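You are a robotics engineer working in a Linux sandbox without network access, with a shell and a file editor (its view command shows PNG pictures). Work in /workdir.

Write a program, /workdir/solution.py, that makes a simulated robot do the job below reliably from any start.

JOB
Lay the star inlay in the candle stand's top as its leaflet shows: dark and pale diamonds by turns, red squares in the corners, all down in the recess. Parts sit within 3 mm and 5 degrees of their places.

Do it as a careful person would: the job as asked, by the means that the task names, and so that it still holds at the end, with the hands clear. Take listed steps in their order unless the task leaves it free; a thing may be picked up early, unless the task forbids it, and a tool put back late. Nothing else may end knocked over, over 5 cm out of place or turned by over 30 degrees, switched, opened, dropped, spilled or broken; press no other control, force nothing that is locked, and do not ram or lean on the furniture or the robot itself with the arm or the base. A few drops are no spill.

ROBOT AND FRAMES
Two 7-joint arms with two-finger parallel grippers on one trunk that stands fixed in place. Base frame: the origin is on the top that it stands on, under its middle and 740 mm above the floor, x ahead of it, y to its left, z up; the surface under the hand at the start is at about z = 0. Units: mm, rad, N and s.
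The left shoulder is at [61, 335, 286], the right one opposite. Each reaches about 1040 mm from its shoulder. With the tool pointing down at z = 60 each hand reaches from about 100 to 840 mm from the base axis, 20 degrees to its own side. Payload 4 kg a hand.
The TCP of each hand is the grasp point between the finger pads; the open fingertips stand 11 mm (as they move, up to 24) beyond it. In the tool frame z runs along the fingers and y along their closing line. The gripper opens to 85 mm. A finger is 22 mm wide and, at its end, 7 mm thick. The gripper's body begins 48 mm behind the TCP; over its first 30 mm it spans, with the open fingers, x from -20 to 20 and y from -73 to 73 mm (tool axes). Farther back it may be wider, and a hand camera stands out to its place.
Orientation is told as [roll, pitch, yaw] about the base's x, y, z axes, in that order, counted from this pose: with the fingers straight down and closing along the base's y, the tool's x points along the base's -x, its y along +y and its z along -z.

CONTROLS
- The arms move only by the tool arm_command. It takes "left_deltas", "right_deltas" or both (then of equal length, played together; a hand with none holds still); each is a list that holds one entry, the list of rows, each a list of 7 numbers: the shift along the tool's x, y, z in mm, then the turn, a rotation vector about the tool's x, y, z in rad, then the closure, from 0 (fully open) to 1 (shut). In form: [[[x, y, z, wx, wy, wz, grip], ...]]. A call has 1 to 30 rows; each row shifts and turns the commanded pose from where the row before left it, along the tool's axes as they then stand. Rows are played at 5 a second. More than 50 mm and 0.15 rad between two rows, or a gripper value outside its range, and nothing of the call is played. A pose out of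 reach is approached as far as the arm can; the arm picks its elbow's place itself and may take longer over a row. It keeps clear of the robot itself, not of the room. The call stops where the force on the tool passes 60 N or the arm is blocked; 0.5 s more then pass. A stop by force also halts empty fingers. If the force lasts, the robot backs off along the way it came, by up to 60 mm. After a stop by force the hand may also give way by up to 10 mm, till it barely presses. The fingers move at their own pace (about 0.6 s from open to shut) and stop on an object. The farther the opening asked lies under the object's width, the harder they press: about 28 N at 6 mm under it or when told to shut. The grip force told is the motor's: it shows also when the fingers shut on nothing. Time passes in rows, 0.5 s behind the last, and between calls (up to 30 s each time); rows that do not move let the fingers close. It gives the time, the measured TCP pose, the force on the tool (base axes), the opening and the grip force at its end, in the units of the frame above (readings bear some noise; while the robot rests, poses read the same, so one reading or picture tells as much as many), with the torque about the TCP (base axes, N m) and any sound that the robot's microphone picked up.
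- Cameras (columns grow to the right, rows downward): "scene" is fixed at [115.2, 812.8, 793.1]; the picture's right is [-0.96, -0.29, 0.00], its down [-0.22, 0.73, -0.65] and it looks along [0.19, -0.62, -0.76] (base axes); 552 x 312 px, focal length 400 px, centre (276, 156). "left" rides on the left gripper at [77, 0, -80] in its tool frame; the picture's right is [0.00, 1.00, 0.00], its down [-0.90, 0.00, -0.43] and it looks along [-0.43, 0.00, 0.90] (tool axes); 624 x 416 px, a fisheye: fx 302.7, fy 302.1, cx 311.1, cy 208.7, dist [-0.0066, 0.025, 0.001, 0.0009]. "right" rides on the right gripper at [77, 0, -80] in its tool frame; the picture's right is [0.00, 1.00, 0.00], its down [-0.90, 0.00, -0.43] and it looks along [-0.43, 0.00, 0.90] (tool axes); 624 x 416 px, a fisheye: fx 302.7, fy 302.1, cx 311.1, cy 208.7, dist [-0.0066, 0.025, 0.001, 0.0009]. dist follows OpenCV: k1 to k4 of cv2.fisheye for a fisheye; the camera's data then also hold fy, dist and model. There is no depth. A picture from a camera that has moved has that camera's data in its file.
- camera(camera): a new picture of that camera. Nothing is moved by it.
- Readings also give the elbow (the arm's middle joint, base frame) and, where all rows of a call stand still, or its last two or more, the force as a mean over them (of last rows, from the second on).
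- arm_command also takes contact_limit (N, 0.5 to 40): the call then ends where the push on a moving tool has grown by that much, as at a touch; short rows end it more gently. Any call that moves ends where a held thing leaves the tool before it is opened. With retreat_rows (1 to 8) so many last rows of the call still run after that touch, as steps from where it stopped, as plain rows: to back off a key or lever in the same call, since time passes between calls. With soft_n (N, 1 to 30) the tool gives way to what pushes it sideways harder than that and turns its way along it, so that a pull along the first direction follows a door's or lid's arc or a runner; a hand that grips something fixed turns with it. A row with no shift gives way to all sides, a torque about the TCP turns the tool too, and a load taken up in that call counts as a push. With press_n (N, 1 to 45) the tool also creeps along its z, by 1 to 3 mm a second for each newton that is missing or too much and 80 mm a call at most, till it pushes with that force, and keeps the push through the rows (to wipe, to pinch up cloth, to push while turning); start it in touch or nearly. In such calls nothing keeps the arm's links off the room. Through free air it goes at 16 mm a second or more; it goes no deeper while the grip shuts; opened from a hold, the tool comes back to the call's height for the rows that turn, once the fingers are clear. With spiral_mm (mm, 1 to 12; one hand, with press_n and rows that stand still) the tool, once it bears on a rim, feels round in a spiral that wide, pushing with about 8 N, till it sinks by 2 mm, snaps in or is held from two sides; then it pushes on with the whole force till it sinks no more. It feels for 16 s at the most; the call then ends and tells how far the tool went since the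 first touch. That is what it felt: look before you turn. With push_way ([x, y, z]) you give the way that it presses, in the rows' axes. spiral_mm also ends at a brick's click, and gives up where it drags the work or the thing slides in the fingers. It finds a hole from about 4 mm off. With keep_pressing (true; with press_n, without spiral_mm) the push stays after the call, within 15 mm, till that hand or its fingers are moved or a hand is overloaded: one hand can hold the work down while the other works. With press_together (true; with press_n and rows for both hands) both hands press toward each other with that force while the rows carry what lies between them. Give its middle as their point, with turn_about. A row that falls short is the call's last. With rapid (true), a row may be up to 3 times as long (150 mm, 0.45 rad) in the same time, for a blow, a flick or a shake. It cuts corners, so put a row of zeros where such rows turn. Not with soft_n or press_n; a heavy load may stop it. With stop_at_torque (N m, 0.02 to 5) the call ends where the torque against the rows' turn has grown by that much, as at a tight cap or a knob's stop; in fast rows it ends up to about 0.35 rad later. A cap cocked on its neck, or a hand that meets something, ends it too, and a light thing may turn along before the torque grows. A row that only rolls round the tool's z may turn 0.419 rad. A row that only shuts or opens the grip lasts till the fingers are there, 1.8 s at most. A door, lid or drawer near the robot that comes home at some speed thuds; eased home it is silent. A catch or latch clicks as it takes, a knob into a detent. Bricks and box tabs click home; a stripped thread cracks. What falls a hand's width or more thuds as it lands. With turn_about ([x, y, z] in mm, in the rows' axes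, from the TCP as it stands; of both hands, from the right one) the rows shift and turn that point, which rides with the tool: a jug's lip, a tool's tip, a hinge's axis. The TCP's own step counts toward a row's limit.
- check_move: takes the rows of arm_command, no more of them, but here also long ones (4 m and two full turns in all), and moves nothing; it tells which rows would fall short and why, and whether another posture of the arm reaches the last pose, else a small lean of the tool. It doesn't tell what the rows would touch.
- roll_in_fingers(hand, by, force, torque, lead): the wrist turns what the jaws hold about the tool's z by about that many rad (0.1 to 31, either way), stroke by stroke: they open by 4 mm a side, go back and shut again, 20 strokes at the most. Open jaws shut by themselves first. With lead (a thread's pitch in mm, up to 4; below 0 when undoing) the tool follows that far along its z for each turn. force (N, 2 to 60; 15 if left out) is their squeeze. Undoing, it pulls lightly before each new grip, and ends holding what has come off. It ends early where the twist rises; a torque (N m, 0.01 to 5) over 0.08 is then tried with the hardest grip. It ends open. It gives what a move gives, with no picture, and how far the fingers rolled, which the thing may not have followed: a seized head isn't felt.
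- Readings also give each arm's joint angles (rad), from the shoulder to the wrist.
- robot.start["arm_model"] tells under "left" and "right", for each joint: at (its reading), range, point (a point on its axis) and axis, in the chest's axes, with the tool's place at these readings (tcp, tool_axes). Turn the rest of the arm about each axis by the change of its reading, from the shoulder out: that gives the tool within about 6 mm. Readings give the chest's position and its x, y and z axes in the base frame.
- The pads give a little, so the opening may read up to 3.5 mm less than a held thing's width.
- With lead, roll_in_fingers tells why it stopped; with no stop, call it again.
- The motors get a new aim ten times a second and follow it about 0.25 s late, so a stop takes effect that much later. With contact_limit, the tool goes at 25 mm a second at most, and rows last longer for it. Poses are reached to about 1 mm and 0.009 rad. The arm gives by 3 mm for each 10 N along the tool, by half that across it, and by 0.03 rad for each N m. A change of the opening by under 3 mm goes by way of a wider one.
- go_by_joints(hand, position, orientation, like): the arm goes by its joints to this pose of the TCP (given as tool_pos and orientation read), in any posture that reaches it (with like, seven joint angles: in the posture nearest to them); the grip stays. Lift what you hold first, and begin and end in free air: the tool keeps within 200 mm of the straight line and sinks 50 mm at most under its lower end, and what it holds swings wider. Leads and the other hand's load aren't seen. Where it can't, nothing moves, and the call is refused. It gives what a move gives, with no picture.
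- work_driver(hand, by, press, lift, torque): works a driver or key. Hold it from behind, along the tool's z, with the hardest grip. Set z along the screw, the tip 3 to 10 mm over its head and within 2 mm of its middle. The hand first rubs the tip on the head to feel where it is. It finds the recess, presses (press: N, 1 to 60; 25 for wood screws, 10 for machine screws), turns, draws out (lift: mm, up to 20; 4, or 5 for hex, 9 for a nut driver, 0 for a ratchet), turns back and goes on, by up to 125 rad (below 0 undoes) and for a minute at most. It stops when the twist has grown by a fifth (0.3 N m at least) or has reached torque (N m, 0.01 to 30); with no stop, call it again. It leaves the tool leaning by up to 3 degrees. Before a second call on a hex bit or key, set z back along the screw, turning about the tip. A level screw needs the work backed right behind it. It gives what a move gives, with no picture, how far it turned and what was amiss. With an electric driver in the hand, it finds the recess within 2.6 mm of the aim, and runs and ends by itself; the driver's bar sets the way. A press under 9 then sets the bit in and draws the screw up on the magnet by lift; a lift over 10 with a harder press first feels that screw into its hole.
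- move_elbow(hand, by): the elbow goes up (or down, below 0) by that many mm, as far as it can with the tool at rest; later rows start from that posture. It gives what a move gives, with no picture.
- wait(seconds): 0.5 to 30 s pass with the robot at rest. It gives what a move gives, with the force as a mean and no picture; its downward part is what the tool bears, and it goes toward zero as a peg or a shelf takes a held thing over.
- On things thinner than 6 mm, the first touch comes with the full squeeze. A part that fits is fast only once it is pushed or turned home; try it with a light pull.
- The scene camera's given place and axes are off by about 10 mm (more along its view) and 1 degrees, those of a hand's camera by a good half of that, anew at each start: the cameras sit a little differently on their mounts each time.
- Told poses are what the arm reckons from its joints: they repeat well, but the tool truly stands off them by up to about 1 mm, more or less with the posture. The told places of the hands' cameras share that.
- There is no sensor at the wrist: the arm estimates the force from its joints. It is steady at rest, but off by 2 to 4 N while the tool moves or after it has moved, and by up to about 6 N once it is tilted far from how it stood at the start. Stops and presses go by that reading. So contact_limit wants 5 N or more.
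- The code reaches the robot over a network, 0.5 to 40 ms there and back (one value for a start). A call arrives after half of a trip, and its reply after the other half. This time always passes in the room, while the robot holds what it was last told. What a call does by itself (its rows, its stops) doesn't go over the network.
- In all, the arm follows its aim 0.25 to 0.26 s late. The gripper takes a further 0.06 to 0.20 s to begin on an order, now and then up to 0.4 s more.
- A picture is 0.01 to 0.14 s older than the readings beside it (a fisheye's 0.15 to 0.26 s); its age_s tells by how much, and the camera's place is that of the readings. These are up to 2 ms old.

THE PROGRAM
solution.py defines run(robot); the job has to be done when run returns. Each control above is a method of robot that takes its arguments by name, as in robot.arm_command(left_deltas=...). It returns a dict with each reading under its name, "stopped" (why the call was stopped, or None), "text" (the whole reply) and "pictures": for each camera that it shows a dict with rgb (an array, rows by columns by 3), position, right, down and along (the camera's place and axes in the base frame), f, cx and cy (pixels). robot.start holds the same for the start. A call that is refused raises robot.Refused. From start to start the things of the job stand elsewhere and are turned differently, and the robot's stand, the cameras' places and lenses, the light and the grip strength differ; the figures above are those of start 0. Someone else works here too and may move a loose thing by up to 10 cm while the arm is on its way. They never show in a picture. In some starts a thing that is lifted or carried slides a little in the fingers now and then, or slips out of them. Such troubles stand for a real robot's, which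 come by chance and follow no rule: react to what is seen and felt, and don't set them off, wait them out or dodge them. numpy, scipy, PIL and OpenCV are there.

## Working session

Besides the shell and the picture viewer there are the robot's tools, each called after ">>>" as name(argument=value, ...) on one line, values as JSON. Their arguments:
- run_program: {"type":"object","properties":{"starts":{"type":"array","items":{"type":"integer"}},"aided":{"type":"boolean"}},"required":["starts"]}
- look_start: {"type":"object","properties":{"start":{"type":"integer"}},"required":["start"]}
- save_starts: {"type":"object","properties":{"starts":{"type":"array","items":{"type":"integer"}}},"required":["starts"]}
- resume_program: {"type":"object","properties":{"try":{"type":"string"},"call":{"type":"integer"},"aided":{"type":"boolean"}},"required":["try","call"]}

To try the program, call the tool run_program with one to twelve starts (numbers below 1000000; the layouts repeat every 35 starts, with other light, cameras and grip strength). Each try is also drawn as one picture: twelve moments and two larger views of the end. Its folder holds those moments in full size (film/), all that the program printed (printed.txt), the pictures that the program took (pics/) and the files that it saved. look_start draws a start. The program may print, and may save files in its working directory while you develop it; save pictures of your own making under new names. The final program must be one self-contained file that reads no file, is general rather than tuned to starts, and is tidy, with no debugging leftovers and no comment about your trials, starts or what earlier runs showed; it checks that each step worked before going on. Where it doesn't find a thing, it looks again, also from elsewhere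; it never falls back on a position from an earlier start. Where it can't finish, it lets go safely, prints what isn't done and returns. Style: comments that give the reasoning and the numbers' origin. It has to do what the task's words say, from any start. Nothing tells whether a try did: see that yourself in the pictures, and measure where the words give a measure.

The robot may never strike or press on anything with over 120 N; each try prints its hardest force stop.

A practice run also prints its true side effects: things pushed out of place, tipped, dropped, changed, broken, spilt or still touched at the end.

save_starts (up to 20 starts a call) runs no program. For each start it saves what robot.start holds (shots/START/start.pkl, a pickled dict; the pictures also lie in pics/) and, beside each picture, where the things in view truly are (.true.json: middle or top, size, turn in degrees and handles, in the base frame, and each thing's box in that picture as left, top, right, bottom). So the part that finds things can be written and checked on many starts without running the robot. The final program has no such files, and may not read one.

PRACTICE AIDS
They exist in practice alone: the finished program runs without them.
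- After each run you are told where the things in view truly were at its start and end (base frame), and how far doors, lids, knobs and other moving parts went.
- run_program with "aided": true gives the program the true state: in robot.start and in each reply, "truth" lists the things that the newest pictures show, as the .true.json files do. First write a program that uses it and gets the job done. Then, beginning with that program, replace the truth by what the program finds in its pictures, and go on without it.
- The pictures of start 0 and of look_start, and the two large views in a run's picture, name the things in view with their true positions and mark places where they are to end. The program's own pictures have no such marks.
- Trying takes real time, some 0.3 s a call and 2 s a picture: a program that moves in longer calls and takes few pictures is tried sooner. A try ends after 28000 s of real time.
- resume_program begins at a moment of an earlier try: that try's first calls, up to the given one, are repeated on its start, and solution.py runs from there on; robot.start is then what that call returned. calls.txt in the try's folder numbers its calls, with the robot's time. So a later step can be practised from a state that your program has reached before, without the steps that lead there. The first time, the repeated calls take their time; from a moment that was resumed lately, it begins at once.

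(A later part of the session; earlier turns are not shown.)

```bash
cd /workdir && wc -l dev/src/*.py && cat dev/src/a_geometry.py dev/src/b_vision.py
```

```text
  165 dev/src/a_geometry.py
  460 dev/src/b_vision.py
  115 dev/src/c_arm.py
  105 dev/src/d_hand.py
  164 dev/src/e_room.py
  126 dev/src/f_grips.py
  224 dev/src/g_work.py
  543 dev/src/h_job.py
 1902 total
import itertools

import cv2
import numpy as np
from scipy import ndimage, optimize
from scipy.spatial.transform import Rotation

# --------------------------------------------------------------------------------------
# Geometry. Lengths are in mm, angles in rad, poses are 4 x 4 matrices.
# --------------------------------------------------------------------------------------

UP = np.array([0.0, 0.0, 1.0])
TOOL_DOWN = np.diag([-1.0, 1.0, -1.0])      # the tool's axes at roll = pitch = yaw = 0


def pose(place=(0, 0, 0), axes=None):
    T = np.eye(4)
    T[:3, 3] = place
    if axes is not None:
        T[:3, :3] = axes
    return T


def turn(vector):
    return Rotation.from_rotvec(vector).as_matrix()


def flat_pose(x, y, z, yaw):
    return pose((x, y, z), turn(yaw * UP))


def inverse(T):
    return pose(-T[:3, :3].T @ T[:3, 3], T[:3, :3].T)


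def carry(T, points):
    return np.asarray(points, float) @ T[:3, :3].T + T[:3, 3]


def raised(T, by):
    return pose(by * UP) @ T


def nudged(T, step):
    """T shifted by step[:3] and turned by step[3:], both in its own axes."""
    return T @ pose(step[:3], turn(step[3:]))


def step_between(A, B):
    """The step that nudges A into B."""
    D = inverse(A) @ B
    return np.r_[D[:3, 3], Rotation.from_matrix(D[:3, :3]).as_rotvec()]


def yaw_of(T):
    return np.arctan2(T[1, 0], T[0, 0])


def tilt_of(T):
    return np.arccos(np.clip(T[2, 2], -1, 1))


def wrap(angle, period=2 * np.pi):
    return (angle + period / 2) % period - period / 2


def length(vectors):
    return np.linalg.norm(vectors, axis=-1)


def unit(vectors):
    return vectors / (length(vectors)[..., None] + 1e-12)


def fourfold(points):
    """The points and their copies after one, two and three quarter turns."""
    z = np.array([complex(*p) for p in points])
    z = np.concatenate([z * 1j ** k for k in range(4)])
    return np.c_[z.real, z.imag]


class Prism:
    """An upright convex prism. Its frame lies in the middle of its top face."""

    def __init__(self, corners, height, period=2 * np.pi):
        self.corners = np.array(corners, float)             # counter-clockwise
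        self.height = height
        self.period = period                                # the turn that maps it on itself
        sides = unit(np.roll(self.corners, -1, 0) - self.corners)
        self.normals = np.c_[sides[:, 1], -sides[:, 0]]
        self.offsets = (self.normals * self.corners).sum(1)

    def outside(self, points):
        """How far points (own frame) lie outside the outline, seen from above."""
        return (np.asarray(points)[..., :2] @ self.normals.T - self.offsets).max(-1)

    def outline(self, count, margin=0.0, z=0.0):
        """count points on each side, and the outward normals there."""
        return outline_points(self.corners, count, margin, z)

    def vertices(self):
        flat = np.c_[self.corners, np.zeros(len(self.corners))]
        return np.vstack([flat, flat - self.height * UP])

    def hides(self, T, eye, points, grow=0.0):
        """Which points the prism, standing at T, hides from the eye."""
        back = inverse(T)
        eye, points = carry(back, eye), carry(back, points)
        planes = np.vstack([np.c_[self.normals, np.zeros(len(self.normals))], UP, -UP])
        room = np.r_[self.offsets, 0, self.height] + grow - planes @ eye
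        rate = (points - eye) @ planes.T
        rate[np.abs(rate) < 1e-9] = 1e-9
        t = room / rate
        enters = np.where(rate < 0, t, 0).max(1)
        leaves = np.where(rate > 0, t, 1).min(1)
        return enters < np.minimum(leaves, 1)


def outline_points(corners, count, margin=0.0, z=0.0):
    ends = np.roll(corners, -1, 0)
    t = np.linspace(margin, 1 - margin, count)[None, :, None]
    points = (corners[:, None] * (1 - t) + ends[:, None] * t).reshape(-1, 2)
    sides = unit(ends - corners)
    normals = np.repeat(np.c_[sides[:, 1], -sides[:, 0], 0 * sides[:, 0]], count, 0)
    return np.c_[points, np.full(len(points), z)], normals


def block(x, y, height):
    """A box with these half widths."""
    return Prism([(x, -y), (x, y), (-x, y), (-x, -y)], height)


# The work, as measured in the hand cameras and by touch. The star is drawn on a grid of
# 45-degree rhombi; each part is cut a little under its cell, the recess a little over.
GRID = 42.0
PART_PLAY = 0.3
WALL_PLAY = 0.5
THICKNESS = 13.0
BEVEL = 0.8                                 # on the parts' upper and lower edges
RECESS_DEPTH = 5.0
RIM_HEIGHT = 24.0                           # above the bench: the top lies on a 3 mm pad
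HALF_DIAGONAL = GRID / np.sqrt(2)
EIGHTH = np.pi / 8

SQUARE_WIDTH = GRID - 2 * PART_PLAY
DIAMOND_WIDTH = HALF_DIAGONAL - 2 * PART_PLAY           # across two parallel sides
TIP, WAIST = DIAMOND_WIDTH / 2 / np.sin(EIGHTH), DIAMOND_WIDTH / 2 / np.cos(EIGHTH)
SQUARE = Prism(fourfold([(SQUARE_WIDTH / 2, SQUARE_WIDTH / 2)]), THICKNESS, np.pi / 2)
DIAMOND = Prism([(TIP, 0), (0, WAIST), (-TIP, 0), (0, -WAIST)], THICKNESS, np.pi)
SHAPE = {"red": SQUARE, "dark": DIAMOND, "pale": DIAMOND}
WIDTH = {"red": SQUARE_WIDTH, "dark": DIAMOND_WIDTH, "pale": DIAMOND_WIDTH}
NAME = {"red": "red square", "dark": "dark diamond", "pale": "pale diamond"}

TOP = Prism(fourfold([(115, 85), (85, 115)]), 21.0, np.pi / 2)
WALL = GRID + HALF_DIAGONAL + WALL_PLAY
SHOULDER = HALF_DIAGONAL + WALL_PLAY * (1 - np.sqrt(2))
RECESS = fourfold([(GRID + WALL_PLAY * np.sqrt(2), 0), (WALL, SHOULDER), (WALL, WALL),
                   (SHOULDER, WALL)])
LAID = THICKNESS - RECESS_DEPTH             # how far a laid part stands over the rim


def inside_recess(points):
    """How far points (the top's frame) lie inside the recess's wall."""
    x, y = np.abs(points[..., 0]), np.abs(points[..., 1])
    return np.minimum(WALL - np.maximum(x, y), (RECESS[0, 0] - np.abs(x - y)) / np.sqrt(2))


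# --------------------------------------------------------------------------------------
# Seeing
# --------------------------------------------------------------------------------------

# A tone is (log green, log red/green, log blue/green) less the same of the bench's green
# top, which takes out each camera's brightness and colour cast. Each surface's tones lie
# along a line, from how it looks in shade to how it looks with a lamp's sheen on it. The
# third entry is the spread round that line, which covers the grain and the arms' shadows.
TONES = {"bench": ((-0.45, 0.02, 0.0), (0.1, 0.0, 0.0), (0.38, 0.07, 0.085)),
         "pad": ((-0.95, 0.11, 0.15), (-0.55, 0.11, 0.15), (0.3, 0.13, 0.12)),
         "rim": ((-0.15, 0.47, -0.63), (0.35, 0.37, -0.38), (0.65, 0.11, 0.14)),
         "red": ((-0.95, 1.08, -0.32), (-0.3, 0.64, 0.04), (0.8, 0.16, 0.16)),
         "dark": ((-0.9, 0.46, -0.23), (-0.5, 0.29, 0.01), (0.55, 0.1, 0.11)),
         "pale": ((0.1, 0.19, -0.06), (0.8, 0.09, 0.01), (0.4, 0.09, 0.1))}
# The parts' sides lie in shade and take on the colour of what they stand on.
SIDE_TONES = {"red": ((-1.7, 0.9, -0.35), (-0.6, 0.95, -0.2), (0.7, 0.45, 0.35)),
              "dark": ((-1.7, 0.4, -0.3), (-0.7, 0.36, -0.2), (0.6, 0.22, 0.28)),
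              "pale": ((-0.8, 0.22, -0.2), (0.3, 0.16, -0.08), (0.5, 0.11, 0.16))}


def tone_of(rgb):
    logs = np.log(np.maximum(rgb, 0) + 4)
    return np.stack([logs[..., 1], logs[..., 0] - logs[..., 1], logs[..., 2] - logs[..., 1]], -1)


def likeness(tone, surface, tones=TONES):
    """Near 1 within the surface's spread, falling to 0 soon beyond it."""
    shade, sheen, spread = np.float32(tones[surface])
    off, line = (tone - shade) / spread, (sheen - shade) / spread
    along = off @ line
    share = np.clip(along / (line @ line), 0, 1)
    distance = np.einsum("...k,...k", off, off) - share * (2 * along - share * (line @ line))
    return 1 / (1 + distance * distance * distance)


def bench_tone_in(tone, before):
    """The bench is the least red of all large surfaces, under any colour cast. Where a picture
    shows too little of it, the tone from before stays."""
    tones = tone[::3, ::3].reshape(-1, 3)
    large = 0.04 * len(tones)
    tones = tones[(tones[:, 0] > 3.7) & (tones[:, 1] + tones[:, 2] < -0.05) & (tones[:, 2] < 0.15)]
    for red in np.arange(-0.45, before[1] + 0.03, 0.02):
        near = tones[np.abs(tones[:, 1] - red) < 0.035]
        if len(near) > large:
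            for _ in range(3):
                near = tones[np.abs(tones - np.median(near, 0))[:, 1:].max(1) < 0.06]
            if len(near) > large:
                return np.median(near, 0)
    return before


def fingertip(opening):
    """How far the fingertips stand beyond the TCP. They swing on 57 mm links, and that
    arc joins the told 24 mm (shut) and 11 mm (open)."""
    return -32.85 + np.sqrt(57.15 ** 2 - (opening / 2 - 5.87) ** 2)


def hand_blocks(opening):
    """The hand as its own camera sees it: pads, their holders, links and body."""
    tip = fingertip(opening)
    blocks = [(block(20, 75, 40), pose((0, 0, -62)))]
    for side in (-1, 1):
        for half_x, inner, outer, behind in ((11, 0, 7, 0), (7, 6, 15, 9), (13, 2, 22, 34),
                                             (20, 2, 34, 43), (20, 2, 48, 55)):
            blocks.append((block(half_x, (outer - inner) / 2, 38),
                           pose((0, side * (opening + inner + outer) / 2, tip - behind))))
    return blocks


class Lens:
    """A camera's optics and its place on its mount; calibration corrects both."""

    def __init__(self, picture, mount):
        self.told = np.array([picture["f"], picture.get("fy", picture["f"]),
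                              picture["cx"], picture["cy"]])
        self.dist = picture.get("dist")
        self.told_mount = mount
        self.bench_tone = np.float32([4.7, 0.25, -0.1])     # redder than any, till it is seen
        self.correct(np.zeros(10))

    def correct(self, change):
        """change: the mount's step, then focal scale, centre shift and extra distortion."""
        self.change = np.array(change)
        self.mount = nudged(self.told_mount, self.change[:6])
        self.focal = self.told[:2] * (1 + self.change[6])
        self.centre = self.told[2:] + self.change[7:9]

    def pixels(self, points):
        """Where points, given in the camera's axes, fall in the picture."""
        if self.dist is None:
            scale = 1 / np.maximum(points[..., 2], 1e-3)
        else:
            radius = np.hypot(points[..., 0], points[..., 1]) + 1e-9
            angle = np.arctan2(radius, points[..., 2])
            k, a = self.dist, angle * angle
            bend = k[0] + self.change[9] + a * (k[1] + a * (k[2] + a * k[3]))
            scale = angle * (1 + a * bend) / radius
        return points[..., :2] * scale[..., None] * self.focal + self.centre


def told_camera_pose(picture):
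    axes = np.array([picture["right"], picture["down"], picture["along"]], float).T
    return pose(picture["position"], Rotation.from_matrix(axes).as_matrix())


class View:
    """One picture, with the pose of the tool that carried the camera."""

    def __init__(self, picture, lens, opening=None):
        self.lens = lens
        self.tool = told_camera_pose(picture) @ inverse(lens.told_mount)
        self.rgb = np.asarray(picture["rgb"], np.float32)
        self.size = np.array(self.rgb.shape[1::-1])
        self.hand = [] if opening is None else [(shape, self.tool @ T)
                                                for shape, T in hand_blocks(opening)]
        tone = tone_of(cv2.GaussianBlur(self.rgb, (0, 0), 1.0))
        self.bench_tone = lens.bench_tone = bench_tone_in(tone, lens.bench_tone)
        self.tone = tone - self.bench_tone

    @property
    def camera(self):
        return self.tool @ self.lens.mount

    def shift(self, by):
        """Corrects the pose that the picture was taken from."""
        self.tool = by @ self.tool
        self.hand = [(shape, by @ T) for shape, T in self.hand]

    def project(self, points):
        return self.lens.pixels(carry(inverse(self.camera), points))

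    def in_frame(self, pixels, border=4):
        # The fisheye's image circle ends about 335 px from the centre.
        return (((pixels >= border) & (pixels <= self.size - 1 - border)).all(-1)
                & (length(pixels - self.size / 2) < 325))

    def sees(self, points, others=()):
        seen = self.in_frame(self.project(points))
        for shape, T in self.hand + list(others):
            seen &= ~shape.hides(T, self.camera[:3, 3], points, grow=1.0)
        return seen

    def covered(self, bodies):
        """The mask of the pixels that these prisms cover."""
        mask = np.zeros(self.rgb.shape[:2], np.uint8)
        for shape, T in bodies:
            lower, upper = (carry(T, shape.outline(8, z=z)[0]) for z in (-shape.height, 0))
            local = carry(inverse(self.camera), np.vstack([lower, (lower + upper) / 2, upper]))
            local = local[local[:, 2] > 0.25 * length(local)]
            if len(local) > 2:
                hull = cv2.convexHull(np.int32(np.round(self.lens.pixels(local))))
                cv2.fillConvexPoly(mask, hull, 1)
        return mask > 0

    def sample(self, image, pixels):
        grid = np.float32(pixels).reshape(len(pixels), -1, 2)
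        values = cv2.remap(image, grid[..., 0], grid[..., 1], cv2.INTER_LINEAR)
        return values.reshape(pixels.shape[:-1] + image.shape[2:])


class Edges:
    """Points on a body's edges (own frame), with the direction in which its colour ends."""

    def __init__(self, surface, points, normals):
        self.surface, self.points, self.normals = surface, points, normals

    def where(self, keep):
        return Edges(self.surface, self.points[keep], self.normals[keep])

    def moved(self, T):
        return Edges(self.surface, carry(T, self.points), self.normals @ T[:3, :3].T)


def part_edges(view, kind, T, others, sunk=False, count=6):
    """A part's visible edges: those of its top, and the lower ones of the sides in view,
    unless it is sunk in the recess, whose wall may hide them."""
    upper, normals = SHAPE[kind].outline(count, 0.85 / count, z=-BEVEL)
    lower = upper - (THICKNESS - 2 * BEVEL) * UP
    facing = ((carry(inverse(T), view.camera[:3, 3]) - upper) * normals).sum(1) > 0
    # A side that shows as a sliver blurs its two edges into one; neither is used then.
    _, across = edge_pixels(view, Edges(kind, upper, normals), T)
    depth = ((view.project(carry(T, lower)) - view.project(carry(T, upper))) * across).sum(1)
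    wide = np.abs(depth) > 3
    edges = Edges(kind, np.vstack([upper, lower]), np.vstack([normals, normals]))
    edges = edges.where(np.r_[~facing | wide, facing & wide & (not sunk)])
    return edges.where(view.sees(carry(T, edges.points), others))


def top_edges(view, T, others):
    """The visible edges of the top's face: the recess's rim and the outer outline."""
    inner, outer = outline_points(RECESS, 5, 0.14), TOP.outline(9, 0.08)
    # Where an outer side is in view, it is the same wood and shows no clear edge.
    away = ((carry(inverse(T), view.camera[:3, 3]) - outer[0]) * outer[1]).sum(1) < 0
    edges = Edges("rim", np.vstack([inner[0], outer[0][away]]),
                  np.vstack([-inner[1], outer[1][away]]))
    return edges.where(view.sees(carry(T, edges.points), others))


def edge_pixels(view, edges, T):
    """The edge points in the picture, and the unit normals of their edges there."""
    at = view.project(carry(T, edges.points))
    along = unit(view.project(carry(T, edges.points + np.cross(UP, edges.normals))) - at)
    across = np.c_[along[:, 1], -along[:, 0]]
    outward = view.project(carry(T, edges.points + edges.normals)) - at
    return at, across * np.sign((across * outward).sum(1))[:, None]


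PROFILE_STEP = 0.5                          # px between the samples across an edge


def edge_strengths(view, edges, at, across, reach):
    """For offsets across each edge: the colour gradient, where the body's colour lies
    just inside it. Seven samples along the edge average the grain away."""
    pad = 8
    count = int(reach / PROFILE_STEP) + pad
    offsets = PROFILE_STEP * np.arange(-count, count + 1)
    along = np.c_[-across[:, 1], across[:, 0]]
    pixels = (at[:, None, None] + across[:, None, None] * offsets[:, None, None]
              + along[:, None, None] * np.linspace(-3, 3, 7)[:, None])
    profile = view.sample(view.rgb, pixels).mean(2)
    slope = length(ndimage.gaussian_filter1d(profile, 1.5, axis=1, order=1)) / PROFILE_STEP
    tone = tone_of(profile) - view.bench_tone
    inside = likeness(tone, edges.surface)
    lower = edges.points[:, 2] < -THICKNESS / 2
    if lower.any():
        inside[lower] = likeness(tone[lower], edges.surface, SIDE_TONES)
    inside = np.maximum(np.roll(inside, 3, 1), np.roll(inside, 5, 1))
    return offsets[pad:-pad], slope[:, pad:-pad], inside[:, pad:-pad]


def find_edges(view, edges, T, reach):
    """The nearest clear edge to each predicted one, to a fraction of a pixel, and its weight."""
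    at, across = edge_pixels(view, edges, T)
    offsets, slope, inside = edge_strengths(view, edges, at, across, reach + PROFILE_STEP)
    left, middle, right = slope[:, :-2], slope[:, 1:-1], slope[:, 2:]
    clear = inside[:, 1:-1] * middle / (middle + 8) * ((middle >= left) & (middle > right))
    best = (clear * np.exp(-(offsets[1:-1] / reach) ** 2)).argmax(1)
    pick = np.arange(len(at)), best
    bend = np.minimum(left[pick] - 2 * middle[pick] + right[pick], -1e-6)
    offset = offsets[best + 1] + PROFILE_STEP * np.clip((left[pick] - right[pick]) / (2 * bend), -1, 1)
    return at + across * offset[:, None], across, np.where(clear[pick] > 0.15, clear[pick], 0)


def edge_jacobian(view, edges, T):
    """How far each edge moves across itself (px) for a unit nudge of the body."""
    at, across = edge_pixels(view, edges, T)
    sizes = np.array([0.1, 0.1, 0.1, 1e-3, 1e-3, 1e-3])
    moved = [view.project(carry(nudged(T, step), edges.points)) for step in np.diag(sizes)]
    return ((np.array(moved) - at) * across).sum(-1).T / sizes


def search_pose(sights, T, spans):
    """The best of a grid of nudges within the spans, so that the fit starts on the right edges.
    Sights are pairs of a picture and the body's edges in it."""
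    jacobians = [edge_jacobian(*sight, T) for sight in sights]
    spans = np.array(spans, float)
    counts = np.minimum(np.ceil(np.abs(np.vstack(jacobians)).max(0) * spans / 1.2), 12).astype(int)
    steps = np.stack(np.meshgrid(*[np.linspace(-s, s, 2 * n + 1) for s, n in zip(spans, counts)]),
                     -1).reshape(-1, 6)
    scores = []
    for sight, J in zip(sights, jacobians):
        moves = J @ steps.T
        offsets, slope, inside = edge_strengths(*sight, *edge_pixels(*sight, T), np.abs(moves).max() + 1)
        strength = ndimage.gaussian_filter1d(inside * slope ** 2 / (slope ** 2 + 15 ** 2), 1.5, axis=1)
        scores.append(np.take_along_axis(strength, np.int32(np.round((moves - offsets[0]) / PROFILE_STEP)), 1))
    score = np.vstack(scores).mean(0) - 0.01 * ((steps / np.maximum(spans, 1e-9)) ** 2).sum(1)
    return nudged(T, steps[score.argmax()])


def flat_spans(shift, swing):
    return shift, shift, 0, 0, 0, swing


EDGE_NOISE = 0.8            # px; generous, as the errors along one edge are not independent


class Fit:
    """A fitted pose, its standard deviations and the share of its edges that agree."""

    def __init__(self, T, spread=np.full(6, np.inf), support=0.0, count=0):
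        self.T, self.spread, self.support, self.count = T, spread, support, count

    def good(self, support=0.6, within=1.0):
        return self.support >= support and self.count >= 8 and self.spread[:2].max() < within


def fit_pose(views, edges_at, guess, doubt, searches=()):
    """Fits a body to its edges in the pictures. doubt holds the guess's six standard
    deviations; searches holds the six spans of each coarse search that comes first."""
    def sights_at(T):
        sights = [(view, edges_at(view, T)) for view in views]
        return [(view, edges) for view, edges in sights if len(edges.points) >= 4]

    T, prior = guess, np.diag(1 / np.array(doubt) ** 2)
    for spans in searches:
        sights = sights_at(T)
        if sights:
            T = search_pose(sights, T, spans)
    for reach in (4.0, 3.0, 2.0, 1.5):
        sights = sights_at(T)
        if not sights:
            return Fit(guess)
        found, across, clear = map(np.concatenate, zip(*[find_edges(*sight, T, reach) for sight in sights]))
        J = np.vstack([edge_jacobian(*sight, T) for sight in sights])
        for _ in range(4):
            at = np.vstack([view.project(carry(T, edges.points)) for view, edges in sights])
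            miss = ((found - at) * across).sum(1)
            weight = clear / (1 + (miss / (0.4 * reach)) ** 2) / EDGE_NOISE ** 2
            normal = J.T @ (J * weight[:, None]) + prior
            T = nudged(T, np.linalg.solve(
                normal, J.T @ (weight * miss) - prior @ step_between(guess, T)))
    agree = (clear > 0) & (np.abs(miss) < 1.0)
    return Fit(T, np.sqrt(np.diag(np.linalg.inv(normal))), agree.mean(), agree.sum())


def fit_part(views, kind, guess, doubt, others=(), searches=(), sunk=False):
    return fit_pose(views, lambda view, T: part_edges(view, kind, T, others, sunk), guess, doubt, searches)


def fit_top(view, guess, doubt, others=(), searches=()):
    return fit_pose([view], lambda view, T: top_edges(view, T, others), guess, doubt, searches)


def face_likeness(views, kind, T, others=()):
    """The share of a part's face that shows its colour; None if the face is hidden."""
    points = carry(T, np.vstack([share * SHAPE[kind].outline(3, 0.17)[0] for share in (0.3, 0.65)]))
    likes = np.concatenate([likeness(view.sample(view.tone, view.project(points)), kind)[view.sees(points, others)]
                            for view in views])
    return (likes > 0.3).mean() if len(likes) >= 8 else None


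class Hold:
    """How a part sits in the fingers, measured while it still lies where it was gripped and its
    height is known. Later pictures can't tell sinking from sliding, which lie along one line of
    sight, but they do tell whether its edges are still on the same pixels."""

    def __init__(self, view, kind, guess):
        fit = fit_pose([view], lambda view, T: part_edges(view, kind, T, (), count=12), guess,
                       (1.5, 1.5, 0.15, 0.003, 0.003, 0.05), [flat_spans(1.5, 0.04)])
        self.kind, self.T, self.measured = kind, inverse(view.tool) @ fit.T, fit.good(0.5, 1.5)
        edges = part_edges(view, kind, fit.T, (), count=12)
        found, _, clear = find_edges(view, edges, fit.T, 1.5)
        # The sides that lie on the pads stay in line however it slides.
        telling = (clear > 0) & (np.abs(edges.normals @ self.T[0, :3]) > 0.4)
        self.edges, self.pixels = edges.where(telling), found[telling]
        self.measured &= len(self.pixels) >= 8

    def unmoved(self, view):
        """The share of the edges that are where they were, within a pixel (0.4 mm)."""
        found, across, clear = find_edges(view, self.edges, view.tool @ self.T, 1.5)
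        return ((clear > 0) & (np.abs(((found - self.pixels) * across).sum(1)) < 1.0)).mean()


def calibrate(lens, views, tops):
    """Finds the camera's true place on the hand and its optics from pictures of the top, taken
    with the hand turned differently; tops holds its fit in each. Gives the top's one true
    pose, and by how many mm the pictures still disagree at worst."""
    # The spreads: the mount and the arm's poses as the robot's data sheet has them, the
    # optics within 2 %, and the top level on its pad.
    spread = np.r_[6, 6, 6, 0.012, 0.012, 0.012, 0.02, 5, 5, 0.02, 20, 20, 0.3, 0.002, 0.002, 0.05,
                   np.tile([0.3, 0.3, 0.3, 0.001, 0.001, 0.001], len(views))]
    level = flat_pose(*tops[0][:2, 3], RIM_HEIGHT, yaw_of(tops[0]))
    values = np.r_[lens.change, np.zeros(len(spread) - 10)]

    def misses(values):
        lens.correct(values[:10])
        top, out = nudged(level, values[10:16]), [values / spread]
        for view, slip, (points, found, across, weight) in zip(views, values[16:].reshape(-1, 6), matches):
            camera = nudged(view.tool, slip) @ lens.mount
            miss = ((found - lens.pixels(carry(inverse(camera) @ top, points))) * across).sum(1)
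            out.append(miss * weight)
        return np.concatenate(out)

    for _ in range(2):
        matches = []
        for view, T in zip(views, tops):
            edges = top_edges(view, T, ())
            found, across, clear = find_edges(view, edges, T, 2.0)
            miss = ((found - view.project(carry(T, edges.points))) * across).sum(1)
            weight = np.sqrt(clear / (1 + (miss / 0.6) ** 2)) / EDGE_NOISE
            matches.append((edges.points, found, across, weight))
        values = optimize.least_squares(misses, values, x_scale=spread).x
        lens.correct(values[:10])
        top = nudged(level, values[10:16])
        tops = [fit_top(view, top, (2, 2, 2, 0.01, 0.01, 0.01)).T for view in views]
    return top, length(values[16:].reshape(-1, 6)[:, :3]).max()


class Overhead:
    """A picture redrawn as seen from straight above, for a given height of each place."""

    def __init__(self, view, middle, half, cell, height):
        steps = cell * np.arange(-int(half / cell), int(half / cell) + 1)
        xy = np.stack(np.meshgrid(middle[0] + steps, middle[1] + steps, indexing="ij"), -1)
        self.cell = cell
        self.points = np.dstack([xy, np.broadcast_to(height(xy), xy.shape[:2])])
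        pixels = view.project(self.points)
        hand = view.sample(np.float32(view.covered(view.hand)), pixels) > 0
        self.seen = np.float32(view.in_frame(pixels, 1) & ~hand)
        self.tone = view.sample(view.tone, pixels)

    def map_of(self, surface):
        return likeness(self.tone, surface) * self.seen

    def stencil(self, radius, yaw):
        """The cells within a radius, in the frame of a body that is turned by yaw."""
        steps = self.cell * np.arange(-int(radius / self.cell), int(radius / self.cell) + 1)
        return np.stack(np.meshgrid(steps, steps, indexing="ij"), -1) @ turn(yaw * UP)[:2, :2]

    @staticmethod
    def mean(values, stencil):
        return cv2.filter2D(values, -1, np.float32(stencil / stencil.sum()),
                            borderType=cv2.BORDER_CONSTANT)


def spot_top(view):
    """A score and a rough pose for the top: its ring of yellow wood, with bench or pad
    round it (the leaflet's drawings of it have paper round them)."""
    plan = Overhead(view, (300, 200), 700, 5.0, lambda xy: RIM_HEIGHT)
    rim, ground = plan.map_of("rim"), plan.map_of("bench") + plan.map_of("pad")
    best = 0.0, None
    for yaw in np.radians(np.arange(-45, 45, 3.0)):
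        cells = plan.stencil(175, yaw)
        out, sunk = TOP.outside(cells), inside_recess(cells)
        score = ((plan.mean(rim, (out < 0) & (sunk < 0)) - 0.6 * plan.mean(rim, sunk > 0)
                  - plan.mean(rim, (out > 0) & (out < 25)))
                 * np.minimum(1, 2.5 * plan.mean(ground, (out > 10) & (out < 30))))
        at = np.unravel_index(score.argmax(), score.shape)
        if score[at] > best[0]:
            best = score[at], flat_pose(*plan.points[at], yaw)
    return best


def spot_parts(view, top, least=0.55):
    """Rough poses of parts: patches of a part's colour and outline, on the top or with
    bench round them. The plan is drawn at half a part's height over whatever it lies on."""
    def on_top(xy):
        return TOP.outside((xy - top[:2, 3]) @ top[:2, :2]) < 0

    eye = view.camera[:3, 3]
    # Beyond 55 degrees from straight down the sides blur the outline too much.
    plan = Overhead(view, eye, min(1.45 * eye[2], 520), 2.0,
                    lambda xy: THICKNESS / 2 + RIM_HEIGHT * on_top(xy))
    ground = np.minimum(1, plan.map_of("bench") + plan.map_of("pad") + on_top(plan.points[..., :2]))
    radius = length(plan.stencil(52, 0))
    grounded = plan.mean(ground, (radius > 36) & (radius < 50)) > 0.45
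    spots = []
    for kind, shape in SHAPE.items():
        colour, yaws, scores = plan.map_of(kind), np.arange(0, shape.period, np.pi / 24), []
        for yaw in yaws:
            out = shape.outside(plan.stencil(52, yaw))
            scores.append(plan.mean(colour, out < -1) - plan.mean(colour, (out > 3) & (out < 9)))
        score = np.max(scores, 0) * grounded
        peaks = (score > least) & (score == ndimage.maximum_filter(score, 13))
        for i, j in zip(*np.nonzero(peaks)):
            yaw = yaws[np.argmax([s[i, j] for s in scores])]
            spots.append((kind, flat_pose(*(plan.points[i, j] + THICKNESS / 2 * UP), yaw)))
    return spots
```

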